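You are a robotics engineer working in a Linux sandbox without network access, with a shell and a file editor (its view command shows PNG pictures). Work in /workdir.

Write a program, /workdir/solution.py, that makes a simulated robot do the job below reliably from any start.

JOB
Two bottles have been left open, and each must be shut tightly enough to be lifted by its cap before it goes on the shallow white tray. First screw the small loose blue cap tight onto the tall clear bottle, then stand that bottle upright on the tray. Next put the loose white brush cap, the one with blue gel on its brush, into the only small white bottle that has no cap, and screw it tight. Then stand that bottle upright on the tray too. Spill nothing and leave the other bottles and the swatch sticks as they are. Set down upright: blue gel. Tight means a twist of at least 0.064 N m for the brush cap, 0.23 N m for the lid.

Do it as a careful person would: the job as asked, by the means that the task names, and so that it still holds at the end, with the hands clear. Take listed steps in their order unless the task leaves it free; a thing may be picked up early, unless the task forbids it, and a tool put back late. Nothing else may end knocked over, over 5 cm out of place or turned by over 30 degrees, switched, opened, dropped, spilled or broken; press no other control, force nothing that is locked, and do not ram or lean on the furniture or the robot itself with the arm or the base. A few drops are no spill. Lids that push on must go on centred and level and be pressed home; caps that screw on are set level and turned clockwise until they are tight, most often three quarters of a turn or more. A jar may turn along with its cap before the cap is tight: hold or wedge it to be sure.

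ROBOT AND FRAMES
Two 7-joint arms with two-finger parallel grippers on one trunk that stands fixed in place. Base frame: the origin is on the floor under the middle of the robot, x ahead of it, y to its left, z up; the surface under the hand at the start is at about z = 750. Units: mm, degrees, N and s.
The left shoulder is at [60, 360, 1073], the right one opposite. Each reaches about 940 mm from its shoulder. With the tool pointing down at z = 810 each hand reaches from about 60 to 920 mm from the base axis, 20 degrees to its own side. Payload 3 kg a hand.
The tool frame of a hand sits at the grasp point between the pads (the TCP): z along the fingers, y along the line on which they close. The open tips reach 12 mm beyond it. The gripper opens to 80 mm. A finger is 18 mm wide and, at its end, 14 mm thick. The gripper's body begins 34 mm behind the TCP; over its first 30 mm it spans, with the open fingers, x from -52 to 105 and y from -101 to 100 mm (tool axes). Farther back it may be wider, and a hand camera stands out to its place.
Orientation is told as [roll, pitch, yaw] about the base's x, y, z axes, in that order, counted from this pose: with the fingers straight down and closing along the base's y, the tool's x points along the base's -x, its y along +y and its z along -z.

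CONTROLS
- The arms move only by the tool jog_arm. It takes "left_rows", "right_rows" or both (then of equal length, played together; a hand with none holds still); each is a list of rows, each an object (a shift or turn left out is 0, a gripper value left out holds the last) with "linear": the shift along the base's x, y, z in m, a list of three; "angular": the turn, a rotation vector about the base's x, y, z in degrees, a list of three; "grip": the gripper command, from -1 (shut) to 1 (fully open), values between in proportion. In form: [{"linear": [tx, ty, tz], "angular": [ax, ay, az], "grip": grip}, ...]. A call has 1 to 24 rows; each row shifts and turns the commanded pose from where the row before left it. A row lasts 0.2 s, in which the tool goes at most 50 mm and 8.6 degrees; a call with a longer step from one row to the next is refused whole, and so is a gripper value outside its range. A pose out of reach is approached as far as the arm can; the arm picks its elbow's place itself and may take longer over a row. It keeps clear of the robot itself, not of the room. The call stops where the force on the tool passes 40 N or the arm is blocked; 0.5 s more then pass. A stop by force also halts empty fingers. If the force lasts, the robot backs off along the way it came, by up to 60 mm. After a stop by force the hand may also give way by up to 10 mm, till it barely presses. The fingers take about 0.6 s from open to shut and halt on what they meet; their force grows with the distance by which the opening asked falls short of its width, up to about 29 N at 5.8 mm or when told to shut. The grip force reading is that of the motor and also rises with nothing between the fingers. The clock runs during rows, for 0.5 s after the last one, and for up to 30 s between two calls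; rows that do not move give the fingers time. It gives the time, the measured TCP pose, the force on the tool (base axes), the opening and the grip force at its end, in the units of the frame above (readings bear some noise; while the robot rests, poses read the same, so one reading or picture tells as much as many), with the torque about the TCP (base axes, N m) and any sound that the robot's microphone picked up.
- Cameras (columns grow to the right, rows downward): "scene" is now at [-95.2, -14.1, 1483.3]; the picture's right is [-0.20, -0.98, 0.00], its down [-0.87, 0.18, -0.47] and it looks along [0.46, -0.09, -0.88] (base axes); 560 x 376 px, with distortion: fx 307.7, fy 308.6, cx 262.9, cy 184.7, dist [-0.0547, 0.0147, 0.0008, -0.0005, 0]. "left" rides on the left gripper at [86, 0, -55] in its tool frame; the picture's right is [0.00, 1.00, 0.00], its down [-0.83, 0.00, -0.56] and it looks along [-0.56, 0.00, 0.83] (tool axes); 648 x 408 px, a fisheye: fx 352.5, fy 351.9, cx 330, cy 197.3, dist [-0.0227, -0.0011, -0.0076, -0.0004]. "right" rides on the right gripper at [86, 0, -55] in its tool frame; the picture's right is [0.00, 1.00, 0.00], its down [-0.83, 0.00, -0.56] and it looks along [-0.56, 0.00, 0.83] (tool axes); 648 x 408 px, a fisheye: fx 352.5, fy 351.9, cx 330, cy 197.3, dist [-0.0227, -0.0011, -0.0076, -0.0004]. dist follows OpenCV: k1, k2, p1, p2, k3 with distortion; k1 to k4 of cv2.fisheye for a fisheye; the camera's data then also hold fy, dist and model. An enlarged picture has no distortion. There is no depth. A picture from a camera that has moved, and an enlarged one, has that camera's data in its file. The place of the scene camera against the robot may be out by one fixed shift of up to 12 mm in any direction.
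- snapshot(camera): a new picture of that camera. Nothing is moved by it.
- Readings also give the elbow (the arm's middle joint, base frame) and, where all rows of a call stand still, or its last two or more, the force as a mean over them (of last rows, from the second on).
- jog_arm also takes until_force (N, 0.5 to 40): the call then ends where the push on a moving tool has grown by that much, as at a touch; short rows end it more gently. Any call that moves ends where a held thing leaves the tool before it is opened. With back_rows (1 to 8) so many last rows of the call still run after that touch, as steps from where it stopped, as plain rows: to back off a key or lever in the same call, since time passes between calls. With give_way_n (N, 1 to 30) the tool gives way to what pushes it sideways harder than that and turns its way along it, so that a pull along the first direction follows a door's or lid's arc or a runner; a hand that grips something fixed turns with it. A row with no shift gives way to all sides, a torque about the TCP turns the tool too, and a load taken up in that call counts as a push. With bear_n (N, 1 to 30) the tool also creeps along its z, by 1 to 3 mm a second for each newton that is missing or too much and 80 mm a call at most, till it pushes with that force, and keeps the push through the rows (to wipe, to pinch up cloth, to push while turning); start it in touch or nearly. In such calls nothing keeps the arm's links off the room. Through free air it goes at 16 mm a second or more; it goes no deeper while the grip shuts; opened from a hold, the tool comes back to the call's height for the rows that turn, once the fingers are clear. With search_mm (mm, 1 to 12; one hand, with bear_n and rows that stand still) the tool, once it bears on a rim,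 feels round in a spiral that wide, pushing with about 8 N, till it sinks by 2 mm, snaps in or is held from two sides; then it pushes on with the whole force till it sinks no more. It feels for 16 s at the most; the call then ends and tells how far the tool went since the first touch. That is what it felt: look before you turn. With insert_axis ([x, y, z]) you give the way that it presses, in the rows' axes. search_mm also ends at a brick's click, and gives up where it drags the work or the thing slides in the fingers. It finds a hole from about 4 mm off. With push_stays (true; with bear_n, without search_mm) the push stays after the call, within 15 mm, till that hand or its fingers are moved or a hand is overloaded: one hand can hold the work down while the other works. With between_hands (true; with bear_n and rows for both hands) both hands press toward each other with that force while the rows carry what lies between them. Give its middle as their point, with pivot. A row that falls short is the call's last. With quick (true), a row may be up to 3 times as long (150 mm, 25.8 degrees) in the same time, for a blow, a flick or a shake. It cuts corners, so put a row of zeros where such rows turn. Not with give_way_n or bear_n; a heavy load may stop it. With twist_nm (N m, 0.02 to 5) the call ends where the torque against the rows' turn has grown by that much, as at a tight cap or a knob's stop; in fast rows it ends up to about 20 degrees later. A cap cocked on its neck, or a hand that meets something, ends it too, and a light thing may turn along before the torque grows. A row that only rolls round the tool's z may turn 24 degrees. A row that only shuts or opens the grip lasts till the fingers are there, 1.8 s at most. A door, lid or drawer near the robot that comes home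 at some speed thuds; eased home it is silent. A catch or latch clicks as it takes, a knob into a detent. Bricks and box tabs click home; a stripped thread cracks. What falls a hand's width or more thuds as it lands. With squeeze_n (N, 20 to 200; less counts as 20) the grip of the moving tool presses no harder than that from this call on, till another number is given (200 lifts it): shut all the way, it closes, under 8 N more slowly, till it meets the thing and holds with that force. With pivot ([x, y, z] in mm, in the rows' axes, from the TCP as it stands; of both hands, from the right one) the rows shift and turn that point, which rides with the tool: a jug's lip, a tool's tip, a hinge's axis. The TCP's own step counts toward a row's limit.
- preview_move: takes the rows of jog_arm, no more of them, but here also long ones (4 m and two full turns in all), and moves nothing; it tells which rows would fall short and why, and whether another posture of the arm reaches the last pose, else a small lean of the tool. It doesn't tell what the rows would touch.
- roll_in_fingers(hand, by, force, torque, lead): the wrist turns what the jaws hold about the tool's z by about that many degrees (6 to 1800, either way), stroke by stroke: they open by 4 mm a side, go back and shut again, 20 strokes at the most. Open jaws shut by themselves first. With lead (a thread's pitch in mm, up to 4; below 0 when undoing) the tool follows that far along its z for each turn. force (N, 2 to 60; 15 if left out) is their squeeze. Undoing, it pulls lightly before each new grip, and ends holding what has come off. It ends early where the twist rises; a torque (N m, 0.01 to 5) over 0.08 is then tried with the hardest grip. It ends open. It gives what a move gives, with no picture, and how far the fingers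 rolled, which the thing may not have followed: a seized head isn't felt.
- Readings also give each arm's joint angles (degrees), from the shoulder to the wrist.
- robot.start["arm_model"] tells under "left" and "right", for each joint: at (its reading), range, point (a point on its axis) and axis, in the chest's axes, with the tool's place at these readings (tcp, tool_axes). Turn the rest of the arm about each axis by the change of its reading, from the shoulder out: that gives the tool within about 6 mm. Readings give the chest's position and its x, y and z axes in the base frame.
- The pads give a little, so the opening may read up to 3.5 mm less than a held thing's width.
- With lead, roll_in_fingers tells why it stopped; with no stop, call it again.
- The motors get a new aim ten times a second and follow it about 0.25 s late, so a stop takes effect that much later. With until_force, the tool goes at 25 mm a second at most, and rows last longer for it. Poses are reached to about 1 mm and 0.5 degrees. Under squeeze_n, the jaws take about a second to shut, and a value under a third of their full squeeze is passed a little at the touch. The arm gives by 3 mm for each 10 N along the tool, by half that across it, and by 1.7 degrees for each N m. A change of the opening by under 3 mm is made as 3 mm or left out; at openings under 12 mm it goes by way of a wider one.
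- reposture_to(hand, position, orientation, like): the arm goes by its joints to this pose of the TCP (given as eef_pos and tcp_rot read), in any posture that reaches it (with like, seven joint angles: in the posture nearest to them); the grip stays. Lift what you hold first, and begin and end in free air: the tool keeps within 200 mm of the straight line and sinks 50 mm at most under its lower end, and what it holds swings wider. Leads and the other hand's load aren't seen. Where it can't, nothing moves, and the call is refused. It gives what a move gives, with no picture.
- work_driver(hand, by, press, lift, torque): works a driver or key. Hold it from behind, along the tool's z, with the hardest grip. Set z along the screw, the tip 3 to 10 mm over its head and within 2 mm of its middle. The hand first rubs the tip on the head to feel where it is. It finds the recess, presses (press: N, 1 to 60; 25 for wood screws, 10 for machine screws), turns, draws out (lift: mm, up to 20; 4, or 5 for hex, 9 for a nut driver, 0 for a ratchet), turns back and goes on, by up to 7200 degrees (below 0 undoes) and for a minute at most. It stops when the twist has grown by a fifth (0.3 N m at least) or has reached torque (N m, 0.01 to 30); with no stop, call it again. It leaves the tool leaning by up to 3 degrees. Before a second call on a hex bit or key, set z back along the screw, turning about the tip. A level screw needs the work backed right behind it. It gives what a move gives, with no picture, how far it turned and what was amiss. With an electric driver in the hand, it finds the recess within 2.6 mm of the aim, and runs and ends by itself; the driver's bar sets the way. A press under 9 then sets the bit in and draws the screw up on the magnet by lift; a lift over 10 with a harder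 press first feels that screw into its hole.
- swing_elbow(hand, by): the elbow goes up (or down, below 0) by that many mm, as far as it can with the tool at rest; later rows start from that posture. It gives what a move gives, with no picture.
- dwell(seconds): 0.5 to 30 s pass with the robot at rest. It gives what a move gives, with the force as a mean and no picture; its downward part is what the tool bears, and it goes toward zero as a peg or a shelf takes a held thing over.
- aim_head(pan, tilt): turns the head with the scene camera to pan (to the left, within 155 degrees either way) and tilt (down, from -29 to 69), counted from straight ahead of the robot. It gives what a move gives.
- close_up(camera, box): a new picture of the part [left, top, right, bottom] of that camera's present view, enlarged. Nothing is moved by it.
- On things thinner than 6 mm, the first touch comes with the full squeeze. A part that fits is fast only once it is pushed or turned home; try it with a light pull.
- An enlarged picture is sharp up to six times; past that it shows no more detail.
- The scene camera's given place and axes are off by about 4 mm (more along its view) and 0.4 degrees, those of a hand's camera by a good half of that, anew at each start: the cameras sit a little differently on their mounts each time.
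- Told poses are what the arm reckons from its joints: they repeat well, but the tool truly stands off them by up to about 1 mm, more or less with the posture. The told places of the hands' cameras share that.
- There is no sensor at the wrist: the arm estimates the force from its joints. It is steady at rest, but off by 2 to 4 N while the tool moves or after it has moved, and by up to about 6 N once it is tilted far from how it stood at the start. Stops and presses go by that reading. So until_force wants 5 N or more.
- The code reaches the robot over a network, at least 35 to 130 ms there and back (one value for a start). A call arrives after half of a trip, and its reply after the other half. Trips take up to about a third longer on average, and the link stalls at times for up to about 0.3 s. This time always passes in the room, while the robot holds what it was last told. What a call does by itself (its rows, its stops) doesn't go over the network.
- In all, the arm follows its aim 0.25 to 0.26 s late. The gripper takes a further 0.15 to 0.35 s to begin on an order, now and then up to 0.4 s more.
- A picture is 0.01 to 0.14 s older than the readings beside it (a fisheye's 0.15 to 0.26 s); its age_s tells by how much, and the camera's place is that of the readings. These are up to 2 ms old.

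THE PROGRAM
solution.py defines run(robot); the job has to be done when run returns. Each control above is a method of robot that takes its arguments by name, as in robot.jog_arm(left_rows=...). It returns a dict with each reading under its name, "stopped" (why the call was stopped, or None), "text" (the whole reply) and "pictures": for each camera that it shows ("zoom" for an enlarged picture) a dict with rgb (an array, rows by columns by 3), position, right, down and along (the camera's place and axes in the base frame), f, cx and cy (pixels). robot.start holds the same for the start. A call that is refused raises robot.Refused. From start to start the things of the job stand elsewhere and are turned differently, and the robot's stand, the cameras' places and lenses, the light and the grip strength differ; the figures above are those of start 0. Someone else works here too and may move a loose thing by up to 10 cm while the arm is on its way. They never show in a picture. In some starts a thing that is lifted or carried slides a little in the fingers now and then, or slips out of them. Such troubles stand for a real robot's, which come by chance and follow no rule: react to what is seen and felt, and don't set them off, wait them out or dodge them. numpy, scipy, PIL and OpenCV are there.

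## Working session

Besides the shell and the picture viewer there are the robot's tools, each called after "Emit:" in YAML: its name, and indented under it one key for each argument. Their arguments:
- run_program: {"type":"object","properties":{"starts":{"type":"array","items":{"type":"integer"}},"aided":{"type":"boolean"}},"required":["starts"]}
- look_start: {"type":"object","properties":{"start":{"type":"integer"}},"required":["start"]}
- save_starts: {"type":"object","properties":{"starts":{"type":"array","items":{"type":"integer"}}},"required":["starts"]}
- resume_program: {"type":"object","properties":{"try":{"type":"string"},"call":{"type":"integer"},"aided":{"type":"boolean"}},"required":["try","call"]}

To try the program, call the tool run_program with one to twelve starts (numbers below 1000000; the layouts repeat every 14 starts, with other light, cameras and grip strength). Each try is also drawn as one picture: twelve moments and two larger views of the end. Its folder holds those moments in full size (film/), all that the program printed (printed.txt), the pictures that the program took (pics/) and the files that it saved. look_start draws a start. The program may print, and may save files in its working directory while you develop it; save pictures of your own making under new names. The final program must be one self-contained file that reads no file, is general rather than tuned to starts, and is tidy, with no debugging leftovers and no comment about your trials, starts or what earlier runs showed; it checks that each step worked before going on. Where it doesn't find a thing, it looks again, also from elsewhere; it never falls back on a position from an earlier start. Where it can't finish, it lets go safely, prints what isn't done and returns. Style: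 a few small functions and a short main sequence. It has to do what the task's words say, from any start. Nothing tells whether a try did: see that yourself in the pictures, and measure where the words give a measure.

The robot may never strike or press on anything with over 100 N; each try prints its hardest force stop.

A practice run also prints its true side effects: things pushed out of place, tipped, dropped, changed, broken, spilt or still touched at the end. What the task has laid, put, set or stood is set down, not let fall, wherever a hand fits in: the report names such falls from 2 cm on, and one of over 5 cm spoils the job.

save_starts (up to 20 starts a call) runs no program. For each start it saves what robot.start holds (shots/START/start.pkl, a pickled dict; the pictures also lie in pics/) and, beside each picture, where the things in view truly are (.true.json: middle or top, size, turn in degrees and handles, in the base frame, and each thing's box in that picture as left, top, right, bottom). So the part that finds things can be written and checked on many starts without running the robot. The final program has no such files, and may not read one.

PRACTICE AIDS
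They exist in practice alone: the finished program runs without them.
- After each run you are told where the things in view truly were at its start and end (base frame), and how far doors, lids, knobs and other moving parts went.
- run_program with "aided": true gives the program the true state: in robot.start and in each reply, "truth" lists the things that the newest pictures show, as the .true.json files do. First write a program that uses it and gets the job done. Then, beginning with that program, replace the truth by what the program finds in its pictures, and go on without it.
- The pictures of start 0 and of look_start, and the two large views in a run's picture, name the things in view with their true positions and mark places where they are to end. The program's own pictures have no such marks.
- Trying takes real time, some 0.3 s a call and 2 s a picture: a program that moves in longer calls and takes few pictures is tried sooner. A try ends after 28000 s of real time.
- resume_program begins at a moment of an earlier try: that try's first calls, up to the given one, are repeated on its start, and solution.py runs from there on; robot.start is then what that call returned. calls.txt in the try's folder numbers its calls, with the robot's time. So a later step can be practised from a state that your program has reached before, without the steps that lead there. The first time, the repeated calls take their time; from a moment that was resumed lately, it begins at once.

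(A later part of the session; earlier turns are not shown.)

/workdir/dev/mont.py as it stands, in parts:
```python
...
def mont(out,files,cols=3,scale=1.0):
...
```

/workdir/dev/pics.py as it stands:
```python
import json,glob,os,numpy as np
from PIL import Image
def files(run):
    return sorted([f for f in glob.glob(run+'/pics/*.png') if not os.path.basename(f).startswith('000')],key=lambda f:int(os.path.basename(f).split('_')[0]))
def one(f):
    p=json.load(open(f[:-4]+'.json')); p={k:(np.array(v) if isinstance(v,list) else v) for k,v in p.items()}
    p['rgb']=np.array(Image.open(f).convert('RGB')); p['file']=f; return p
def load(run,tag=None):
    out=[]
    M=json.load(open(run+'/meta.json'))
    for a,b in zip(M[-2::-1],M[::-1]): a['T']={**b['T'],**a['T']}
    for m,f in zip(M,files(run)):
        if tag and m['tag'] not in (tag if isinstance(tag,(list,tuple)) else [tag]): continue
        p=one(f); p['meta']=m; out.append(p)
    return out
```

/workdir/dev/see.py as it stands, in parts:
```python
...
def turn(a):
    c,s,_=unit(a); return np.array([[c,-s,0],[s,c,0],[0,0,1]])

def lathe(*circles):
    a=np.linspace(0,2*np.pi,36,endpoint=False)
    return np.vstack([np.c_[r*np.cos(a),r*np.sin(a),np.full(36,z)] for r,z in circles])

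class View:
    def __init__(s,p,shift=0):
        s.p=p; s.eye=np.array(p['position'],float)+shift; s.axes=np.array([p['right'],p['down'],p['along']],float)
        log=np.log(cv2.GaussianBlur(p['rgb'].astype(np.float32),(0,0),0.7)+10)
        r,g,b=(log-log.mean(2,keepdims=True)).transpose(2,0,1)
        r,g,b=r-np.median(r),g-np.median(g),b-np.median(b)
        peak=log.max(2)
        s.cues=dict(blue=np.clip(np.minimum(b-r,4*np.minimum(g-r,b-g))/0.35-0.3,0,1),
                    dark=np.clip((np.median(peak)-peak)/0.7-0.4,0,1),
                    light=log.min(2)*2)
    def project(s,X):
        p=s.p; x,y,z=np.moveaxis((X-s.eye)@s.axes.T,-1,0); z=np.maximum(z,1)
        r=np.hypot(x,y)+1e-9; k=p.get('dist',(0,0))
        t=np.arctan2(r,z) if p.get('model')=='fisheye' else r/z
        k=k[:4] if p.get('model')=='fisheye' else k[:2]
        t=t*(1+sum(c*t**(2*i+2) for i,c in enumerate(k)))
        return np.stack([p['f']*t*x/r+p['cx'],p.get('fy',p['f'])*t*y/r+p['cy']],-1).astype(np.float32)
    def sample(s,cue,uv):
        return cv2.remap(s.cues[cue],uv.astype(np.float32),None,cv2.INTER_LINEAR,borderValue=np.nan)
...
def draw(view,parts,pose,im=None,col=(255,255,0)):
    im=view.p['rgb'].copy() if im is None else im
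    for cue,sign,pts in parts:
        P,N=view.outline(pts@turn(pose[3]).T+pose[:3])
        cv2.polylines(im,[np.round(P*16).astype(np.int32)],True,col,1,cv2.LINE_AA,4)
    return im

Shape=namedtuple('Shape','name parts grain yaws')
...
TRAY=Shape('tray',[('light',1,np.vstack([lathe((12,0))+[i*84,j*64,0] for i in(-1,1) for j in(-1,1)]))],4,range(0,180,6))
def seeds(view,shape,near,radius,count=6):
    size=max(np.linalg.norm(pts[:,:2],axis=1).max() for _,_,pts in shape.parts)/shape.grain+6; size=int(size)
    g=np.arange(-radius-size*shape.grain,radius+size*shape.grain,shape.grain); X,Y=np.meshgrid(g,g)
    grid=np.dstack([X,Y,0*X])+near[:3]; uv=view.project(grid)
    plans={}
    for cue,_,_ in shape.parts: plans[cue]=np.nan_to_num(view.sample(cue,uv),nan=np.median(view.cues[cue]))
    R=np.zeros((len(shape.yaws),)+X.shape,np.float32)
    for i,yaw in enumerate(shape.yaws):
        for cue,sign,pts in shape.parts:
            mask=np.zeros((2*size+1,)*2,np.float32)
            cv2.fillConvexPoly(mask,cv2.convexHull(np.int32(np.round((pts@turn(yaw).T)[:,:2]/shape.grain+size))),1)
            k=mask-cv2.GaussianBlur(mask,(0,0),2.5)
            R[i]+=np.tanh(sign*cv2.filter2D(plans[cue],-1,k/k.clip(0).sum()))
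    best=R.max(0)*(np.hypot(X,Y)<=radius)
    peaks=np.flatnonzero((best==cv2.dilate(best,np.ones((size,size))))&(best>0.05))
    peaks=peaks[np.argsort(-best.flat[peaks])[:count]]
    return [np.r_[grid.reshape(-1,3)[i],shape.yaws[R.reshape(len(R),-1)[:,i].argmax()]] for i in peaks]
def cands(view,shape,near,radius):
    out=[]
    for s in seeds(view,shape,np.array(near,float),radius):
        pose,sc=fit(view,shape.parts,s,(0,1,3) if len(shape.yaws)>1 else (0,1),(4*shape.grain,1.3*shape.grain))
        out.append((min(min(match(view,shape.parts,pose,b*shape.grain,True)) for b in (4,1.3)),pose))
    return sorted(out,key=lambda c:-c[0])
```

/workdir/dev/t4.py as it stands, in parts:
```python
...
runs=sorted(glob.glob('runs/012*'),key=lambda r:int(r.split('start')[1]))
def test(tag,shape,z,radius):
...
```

```bash
cd /workdir; python3 - <<'E'
s=open('dev/see.py').read()
a=s.index('def seeds'); b=s.index('def cands')
s=s[:a]+'''def seeds(view,shape,near,radius,count=6):
    size=int(max(np.linalg.norm(pts[:,:2],axis=1).max() for _,_,pts in shape.parts)/shape.grain)+4
    g=np.arange(-radius-size*shape.grain,radius+size*shape.grain,shape.grain); X,Y=np.meshgrid(g,g)
    grid=np.dstack([X,Y,0*X])+near[:3]; uv=view.project(grid)
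    R=np.zeros((len(shape.yaws),)+X.shape,np.float32)
    for cue,sign,pts in shape.parts:
        edges=np.nan_to_num(np.gradient(cv2.GaussianBlur(view.sample(cue,uv),(0,0),1.2)))
        edges*=sign/(np.hypot(*edges)+0.1)
        for i,yaw in enumerate(shape.yaws):
            mask=np.zeros((2*size+1,)*2,np.float32)
            cv2.fillConvexPoly(mask,cv2.convexHull(np.int32(np.round((pts@turn(yaw).T)[:,:2]/shape.grain+size))),1)
            k=np.array(np.gradient(mask)); k/=np.hypot(*k).sum()
            R[i]+=cv2.filter2D(edges[0],-1,k[0])+cv2.filter2D(edges[1],-1,k[1])
    best=R.max(0)*(np.hypot(X,Y)<=radius)
    peaks=np.flatnonzero((best==cv2.dilate(best,np.ones((size,size))))&(best>0.05))
    peaks=peaks[np.argsort(-best.flat[peaks])[:count]]
    return [np.r_[grid.reshape(-1,3)[i],shape.yaws[R.reshape(len(R),-1)[:,i].argmax()]] for i in peaks]
'''+s[b:]
open('dev/see.py','w').write(s)
s=open('dev/t4.py').read().replace("E=[];","E=[0];")
open('dev/t4.py','w').write(s)
E
python3 dev/t4.py
```

```text
s_front    lid    true [0.65 0.65 0.65 0.67] false [0.3  0.31 0.36] wrong 0 err 8.6 15.8 0.2s
s_front    bottle true [0.36 0.46 0.47 0.55] false [0.14 0.15 0.15] wrong 0 err 8.9 17.7 0.3s
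s_tray     tray   true [0.64 0.66 0.66 0.76] false [0.3  0.3  0.31] wrong 0 err 8.1 15.2 0.5s
s_tray2    tray   true [0.65 0.67 0.68 0.77] false [0.32 0.34 0.34] wrong 0 err 8.1 15.3 0.5s
s_tray3    tray   true [0.63 0.64 0.67 0.77] false [0.33 0.34 0.39] wrong 0 err 7.9 15.3 0.5s
s_tray3    lid    true [0.62 0.62 0.63 0.67] false [0.11 0.12 0.13] wrong 0 err 8.5 16.5 0.1s
s_mat      gel    true [0.53 0.56 0.57 0.66] false [0.46 0.48 0.49] wrong 0 err 11.3 22.2 0.2s
s_mat      brush  true [0.09 0.13 0.13 0.25] false [0.1  0.11 0.14] wrong 1 err 11.9 21.4 5.8s
h_front    lid    true [0.32 0.46 0.54 0.65] false [0.21 0.22 0.24] wrong 0 err 2.6 5.4 0.2s
h_front    bottle true [0.   0.37 0.38 0.52] false [0.09 0.1  0.12] wrong 1 err 2.8 6.3 0.3s
r_high     bottle true [0.14 0.32 0.35 0.5 ] false [0.1  0.12 0.13] wrong 0 err 2.5 5.3 0.3s
lid_high   lid    true [0.55 0.57 0.58 0.62] false [0.   0.   0.15] wrong 0 err 2.6 7.2 0.1s
lid_near   lid    true [0.59 0.69 0.7  0.75] false [0 0 0] wrong 0 err 2.4 4.8 0.1s
lid_on     lid    true [0.5  0.51 0.6  0.71] false [0 0 0] wrong 0 err 2.4 4.4 0.1s
placed1    lid    true [0.55 0.56 0.59 0.66] false [0 0 0] wrong 0 err 2.7 4.6 0.1s
placed1    tray   true [0.   0.   0.   0.54] false [0.33 0.33 0.34] wrong 8 err 2.9 5.8 0.4s
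placed2    tray   true [0.   0.   0.   0.55] false [0.34 0.35 0.45] wrong 8 err 5.4 17.6 0.3s
h_mat      gel    true [0.5  0.54 0.55 0.68] false [0.35 0.35 0.42] wrong 0 err 2.5 5.8 0.2s
h_mat      brush  true [0.38 0.39 0.43 0.53] false [0.09 0.09 0.09] wrong 0 err 2.6 5.7 5.1s
h_mat_z    brush  true [0.46 0.49 0.49 0.59] false [0.06 0.08 0.1 ] wrong 0 err 2.5 5.2 1.9s
h_mat_z    gel    true [0.69 0.7  0.7  0.72] false [0.16 0.16 0.16] wrong 0 err 2.4 4.4 0.2s
neck_a     gel    true [0.6  0.62 0.62 0.66] false [0 0 0] wrong 0 err 2.3 5.6 0.1s
neck_b     gel    true [0.67 0.67 0.68 0.71] false [0 0 0] wrong 0 err 2.4 4.5 0.1s
brush_high brush  true [0.45 0.46 0.47 0.57] false [0.09 0.09 0.09] wrong 0 err 2.7 4.5 2.2s
brush_near brush  true [0.43 0.45 0.46 0.67] false [0 0 0] wrong 0 err 2.2 4.6 0.7s
captop     brush  true [0.74 0.74 0.75 0.76] false [0 0 0] wrong 0 err 2.5 5.0 0.1s
x          brush  true [0.62 0.68 0.69 0.74] false [0.2  0.21 0.21] wrong 0 err 2.7 5.7 0.1s
```

```bash
cd /workdir; cat > dev/t5.py <<'E'
from t4 import *
I=[]
for r in runs[:6]:
    for p in load(r,['placed1','placed2']):
        v=View(p); t=p['meta']['T']['tray']; c=np.array(t['centre'][:2]+[762.])
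        S=seeds(v,TRAY,c+[40,-26,0],200); im=None
        for s in S[:3]: im=draw(v,TRAY.parts,s,im,(255,0,0))
        C=cands(v,TRAY,c+[40,-26,0],200); im=draw(v,TRAY.parts,C[0][1],im); I.append(im)
mont('v/a.png',I,4,0.7)
E
PYTHONPATH=dev python3 dev/t5.py
```

```text
Traceback (most recent call last):
  File "/workdir/dev/t5.py", line 1, in <module>
    from t4 import *
  File "/workdir/dev/t4.py", line 2, in <module>
    from pics import *; from mont import mont; from see import *
                                               ^^^^^^^^^^^^^^^^^
  File "/workdir/dev/see.py", line 1, in <module>
    import numpy as np, cv2
ModuleNotFoundError: No module named 'cv2'
```

View /workdir/v/a.png

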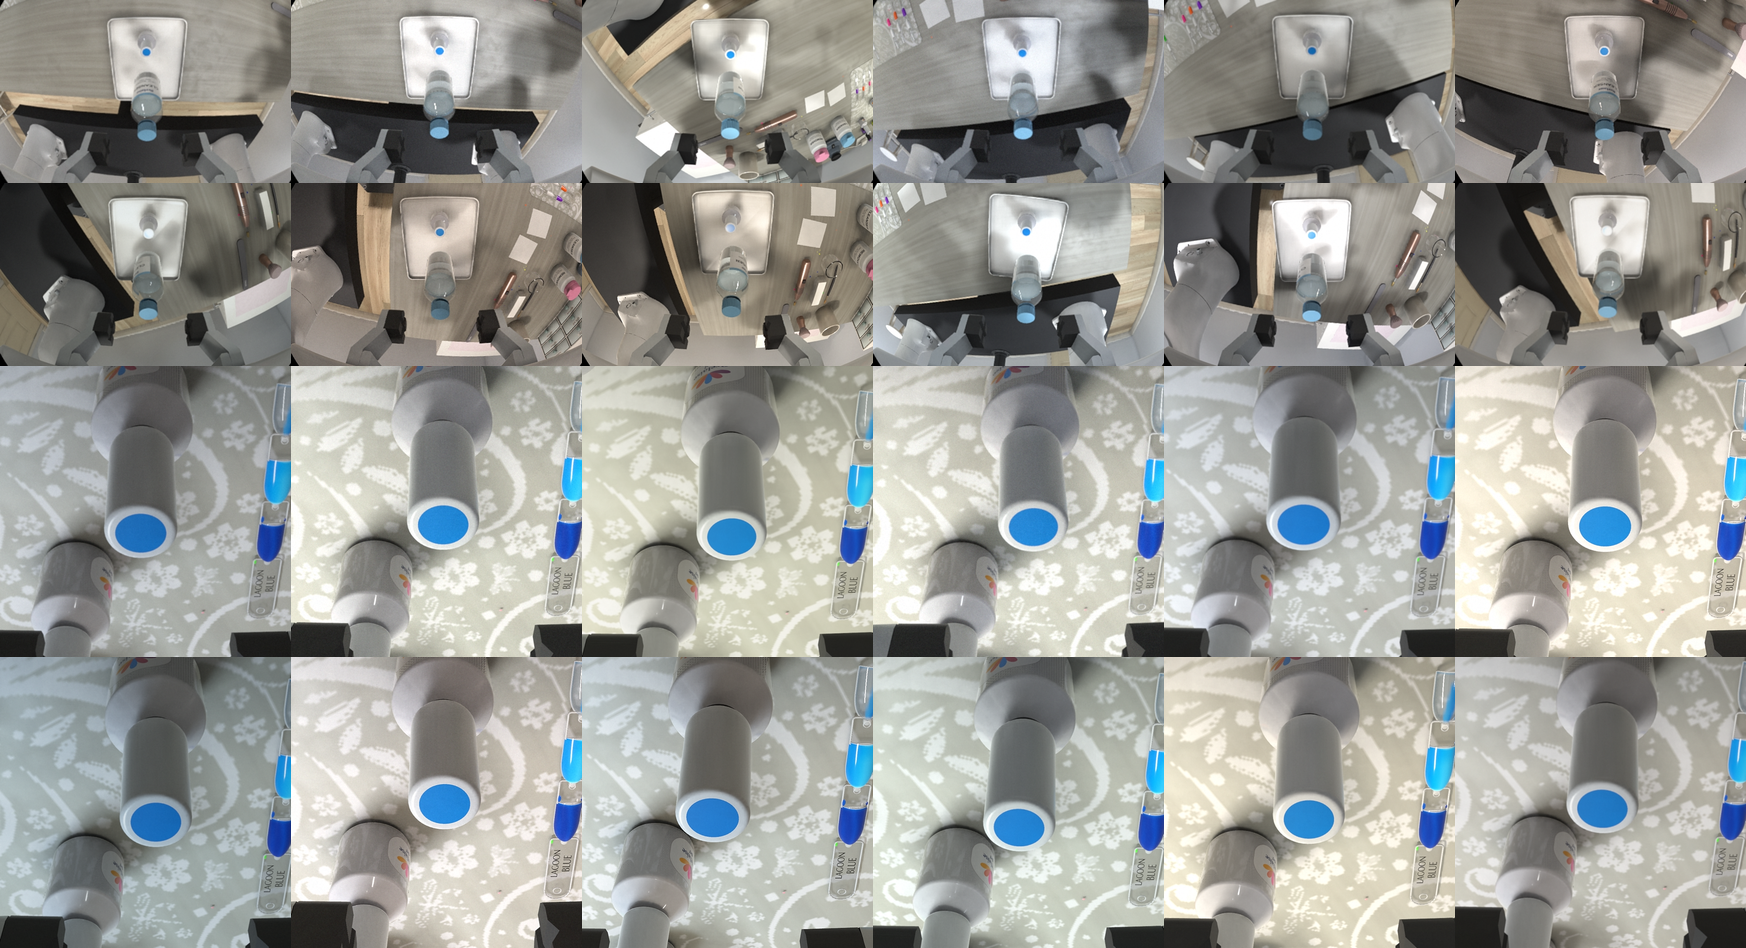

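```bash
cd /workdir; sed -i 's/runs\[:6\]/runs[:4]/; s/I,4,0.7/I,4,0.6/' dev/t5.py; python3 dev/t5.py && echo ok
```

```text
ok
```

View /workdir/v/a.png

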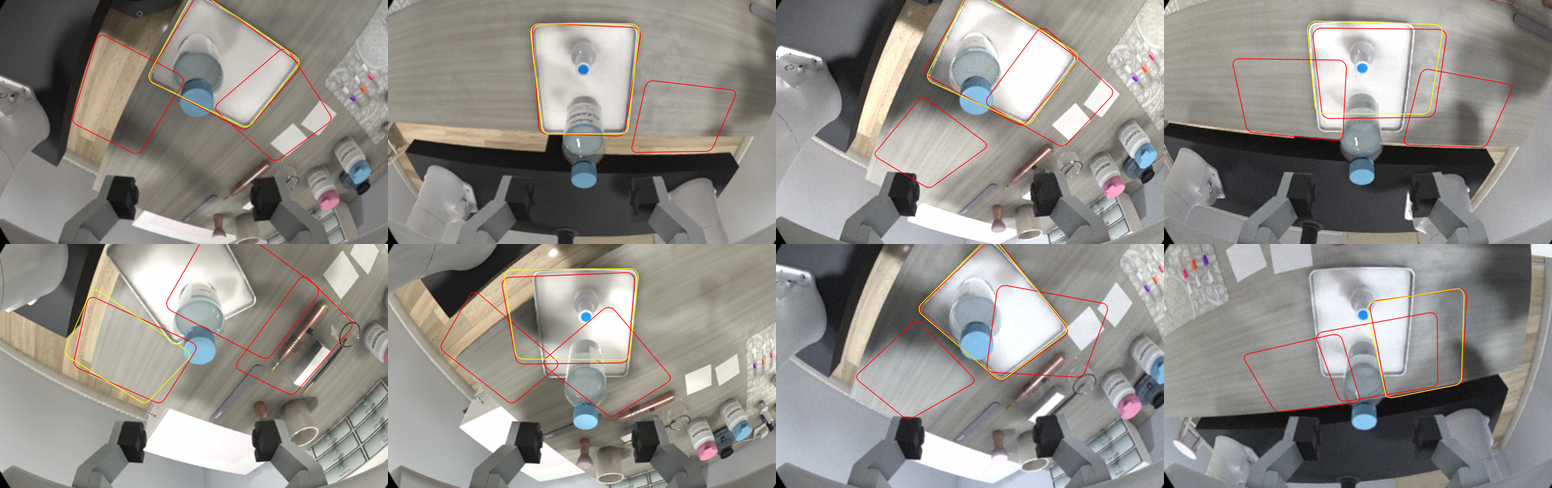

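```bash
cd /workdir; ls dev; cat > dev/t6.py <<'E'
from t4 import *
import see
def slab(a,b,r,z): return np.vstack([lathe((r,z))+[i*(a-r),j*(b-r),0] for i in(-1,1) for j in(-1,1)])
for name,T in [('g2',Shape('tray',[('light',1,slab(95.5,75.5,12,0))],2,range(0,180,3))),
  ('two',Shape('tray',[('light',1,slab(95.5,75.5,12,0)),('light',1,slab(87,67,8,-8))],2,range(0,180,3)))]:
    print(name)
    for tag,r in (('s_tray3',400),('placed1',200),('placed2',200),('carry1',200)): test(tag,T,762,r)
E
python3 dev/t6.py
```

```text
aided1.py
base0.py
mont.py
pics.py
see.py
show.py
t1.py
t2.py
t3.py
t4.py
t5.py
g2
s_tray3    tray   true [0.48 0.52 0.56 0.73] false [0.31 0.33 0.37] wrong 0 err 7.9 15.1 1.2s
placed1    tray   true [0.   0.   0.09 0.51] false [0.27 0.28 0.29] wrong 5 err 6.5 18.2 0.8s
placed2    tray   true [0.   0.24 0.27 0.51] false [0.29 0.31 0.34] wrong 3 err 4.4 8.0 0.8s
carry1     tray   true [0.   0.18 0.2  0.47] false [0.27 0.31 0.32] wrong 5 err 4.6 10.3 0.8s
two
s_tray3    tray   true [0.04 0.06 0.06 0.27] false [0.26 0.27 0.31] wrong 8 err 6.5 14.9 2.3s
placed1    tray   true [0.06 0.06 0.06 0.12] false [0.1 0.1 0.2] wrong 8 err 4.0 9.3 1.4s
placed2    tray   true [0.04 0.08 0.08 0.19] false [0.13 0.13 0.14] wrong 4 err 3.6 8.2 1.4s
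carry1     tray   true [0.  0.  0.  0.3] false [0.13 0.17 0.18] wrong 4 err 6.7 24.6 1.4s
```

```bash
cd /workdir; sed -i 's/light=log.min(2)\*2)/light=log.min(2)*2, pale=cv2.morphologyEx(log.min(2)*3,cv2.MORPH_CLOSE,cv2.getStructuringElement(cv2.MORPH_ELLIPSE,(21,21))))/' dev/see.py; cat > dev/t6.py <<'E'
from t4 import *
import see
def slab(a,b,r,z): return np.vstack([lathe((r,z))+[i*(a-r),j*(b-r),0] for i in(-1,1) for j in(-1,1)])
for g in (2,3):
    T=Shape('tray',[('pale',1,slab(95.5,75.5,12,0))],g,range(0,180,3))
    print(g)
    for tag,r in (('s_tray',400),('s_tray3',400),('placed1',200),('placed2',200),('carry1',200)): test(tag,T,762,r)
E
python3 dev/t6.py
```

```text
2
s_tray     tray   true [0.7  0.75 0.76 0.83] false [0.29 0.29 0.3 ] wrong 0 err 7.9 15.2 1.2s
s_tray3    tray   true [0.67 0.67 0.69 0.79] false [0.36 0.38 0.42] wrong 0 err 7.9 15.2 1.3s
placed1    tray   true [0.   0.   0.27 0.55] false [0.28 0.28 0.33] wrong 2 err 4.2 6.4 0.8s
placed2    tray   true [0.   0.37 0.44 0.61] false [0.32 0.36 0.39] wrong 1 err 3.6 7.6 0.7s
carry1     tray   true [0.   0.   0.   0.59] false [0.31 0.34 0.44] wrong 4 err 3.3 5.8 0.8s
3
s_tray     tray   true [0.74 0.77 0.78 0.85] false [0.3  0.31 0.32] wrong 0 err 8.0 15.2 0.8s
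s_tray3    tray   true [0.69 0.7  0.7  0.83] false [0.36 0.38 0.42] wrong 0 err 7.9 15.3 0.8s
placed1    tray   true [0.   0.   0.   0.61] false [0.3  0.32 0.35] wrong 3 err 3.9 6.3 0.5s
placed2    tray   true [0.   0.44 0.51 0.67] false [0.34 0.34 0.44] wrong 1 err 3.5 7.6 0.6s
carry1     tray   true [0.   0.   0.   0.65] false [0.35 0.35 0.51] wrong 6 err 5.1 20.6 0.6s
```

```bash
cd /workdir; cat > dev/t6.py <<'E'
from t4 import *
def slab(a,b,r,z): return np.vstack([lathe((r,z))+[i*(a-r),j*(b-r),0] for i in(-1,1) for j in(-1,1)])
T=Shape('tray',[('pale',1,slab(95.5,75.5,12,0))],3,range(0,180,3))
def err(r,tag,shape,z):
    p=load(r,tag)[0]; c=np.array(p['meta']['T'][shape.name]['centre'][:2]+[z]); return cands(View(p),shape,c,40)[0][1][:2]-c[:2],c
for r in runs:
    l,_=err(r,'s_front',LID,758); b,_=err(r,'s_front',RING,881); t,c=err(r,'s_tray',T,762); n,_=err(r,'s_mat',NECK,797.5); s,_=err(r,'s_tray3',SHUT,898)
    print(r[-7:],c[:2],'tray',t,'-lid',t-l,'-ring',t-b,'-shut',t-s,'neck-ring',n-b)
E
python3 dev/t6.py; grep -h RAMP runs/012*/log.txt > v/ramps.txt; python3 - <<'E'
import json,numpy as np
np.set_printoptions(precision=2,suppress=True,linewidth=200)
R=[np.array(json.loads(l[5:])) for l in open('/workdir/v/ramps.txt')]
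B={}
for A in R:
    base=A[A[:,2]<225]; b=base[:,:2].mean(0)
    print(len(A),'bias',b,'sd',base[:,:2].std(0),'first14',A[:14,:2].mean(0),'end',A[-6:,2])
    for m in A: B.setdefault(int(m[2]//5*5),[]).append(m[:2]-b)
for k in sorted(B):
    if k>=195: print(k,len(B[k]),np.mean(B[k],0),np.std(B[k],0))
E
```

```text
_start0 [385. -39.] tray [ 7.5  -1.83] -lid [-2.19 -3.77] -ring [-2.41 -2.78] -shut [-0.65  0.1 ] neck-ring [5.33 1.06]
_start3 [ 356. -121.] tray [-0.71  1.69] -lid [-1.73 -1.31] -ring [-2.25 -0.08] -shut [-0.47  0.8 ] neck-ring [0.22 0.85]
_start4 [ 315. -287.] tray [14.76 -3.67] -lid [ 1.31 -2.59] -ring [ 0.1  -2.15] -shut [-1.13  0.85] neck-ring [-0.49  1.84]
_start5 [ 394. -168.] tray [12.32 -0.07] -lid [ 2.55 -4.38] -ring [-0.15 -3.12] -shut [-0.16  0.77] neck-ring [1.52 4.67]
_start6 [ 317. -119.] tray [ 1.68 -0.38] -lid [-1.95 -2.92] -ring [-2.08 -1.27] -shut [-1.12  0.95] neck-ring [2.29 1.28]
_start7 [ 336. -210.] tray [5.09 0.09] -lid [-1.57 -3.32] -ring [-0.85 -1.01] -shut [0.01 1.43] neck-ring [4.82 2.73]
_start8 [ 314. -286.] tray [12.65 -1.62] -lid [ 0.61 -6.42] -ring [-1.01 -4.67] -shut [-1.41  1.79] neck-ring [1.48 3.62]
_start9 [ 387. -210.] tray [10.74 -6.94] -lid [-3.03 -3.09] -ring [-2.6  -0.91] -shut [-0.61  2.33] neck-ring [4.9  2.27]
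start10 [366. -94.] tray [-1.93 -2.5 ] -lid [ 0.56 -0.87] -ring [-0.19 -1.2 ] -shut [-0.95 -0.24] neck-ring [-3.02 -0.44]
start11 [ 364. -247.] tray [14.71 -3.4 ] -lid [-0.79 -6.23] -ring [-2.97 -4.75] -shut [0.63 0.57] neck-ring [4.07 3.03]
start12 [ 304. -243.] tray [ 5.76 -2.7 ] -lid [-0.51 -2.11] -ring [-1.52 -1.76] -shut [-1.58  0.73] neck-ring [-2.54 -0.91]
start13 [ 364. -207.] tray [8.91 2.68] -lid [ 0.4  -2.28] -ring [-0.45 -1.96] -shut [0.09 0.99] neck-ring [1.33 2.3 ]
40 bias [-0.01 -0.26] sd [0.08 0.08] first14 [-0.02 -0.27] end [257. 260. 263. 266. 268. 270.]
38 bias [-0.    0.39] sd [0.08 0.06] first14 [-0.01  0.44] end [253. 256. 259. 261. 263. 263.]
39 bias [ 0.09 -0.15] sd [0.06 0.07] first14 [ 0.1  -0.12] end [256. 259. 262. 265. 268. 271.]
38 bias [ 0.13 -0.54] sd [0.07 0.04] first14 [ 0.1  -0.53] end [252. 255. 258. 260. 263. 266.]
39 bias [ 0.08 -0.1 ] sd [0.09 0.05] first14 [ 0.11 -0.08] end [256. 258. 261. 263. 265. 268.]
40 bias [ 0.08 -0.33] sd [0.06 0.03] first14 [ 0.09 -0.32] end [258. 261. 264. 266. 269. 271.]
41 bias [0.01 0.28] sd [0.12 0.06] first14 [-0.02  0.26] end [261. 264. 267. 270. 271. 271.]
39 bias [-0.13  0.26] sd [0.1  0.04] first14 [-0.17  0.28] end [255. 258. 261. 264. 266. 269.]
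37 bias [-0.04 -0.45] sd [0.08 0.09] first14 [-0.04 -0.43] end [249. 253. 256. 258. 261. 264.]
36 bias [ 0.11 -0.3 ] sd [0.07 0.07] first14 [ 0.1  -0.25] end [247. 250. 253. 256. 259. 262.]
39 bias [ 0.   -0.42] sd [0.12 0.04] first14 [ 0.02 -0.4 ] end [255. 258. 261. 264. 267. 270.]
40 bias [0.04 0.37] sd [0.08 0.02] first14 [0.03 0.37] end [257. 260. 263. 264. 266. 269.]
195 23 [-0.03 -0.02] [0.09 0.06]
200 15 [ 0.01 -0.05] [0.1  0.05]
205 22 [-0.01 -0.02] [0.08 0.04]
210 22 [ 0.02 -0.02] [0.05 0.03]
215 16 [ 0.02 -0.01] [0.08 0.06]
220 22 [ 0.02 -0.03] [0.1  0.07]
225 23 [-0.01 -0.04] [0.08 0.11]
230 15 [ 0.03 -0.03] [0.08 0.1 ]
235 22 [ 0.   -0.04] [0.09 0.11]
240 22 [ 0.03 -0.06] [0.07 0.1 ]
245 21 [ 0.09 -0.14] [0.08 0.09]
250 19 [ 0.15 -0.19] [0.07 0.11]
255 22 [ 0.27 -0.29] [0.06 0.13]
260 24 [ 0.34 -0.38] [0.08 0.13]
265 15 [ 0.38 -0.39] [0.1  0.04]
270 7 [ 0.47 -0.48] [0.16 0.11]
```

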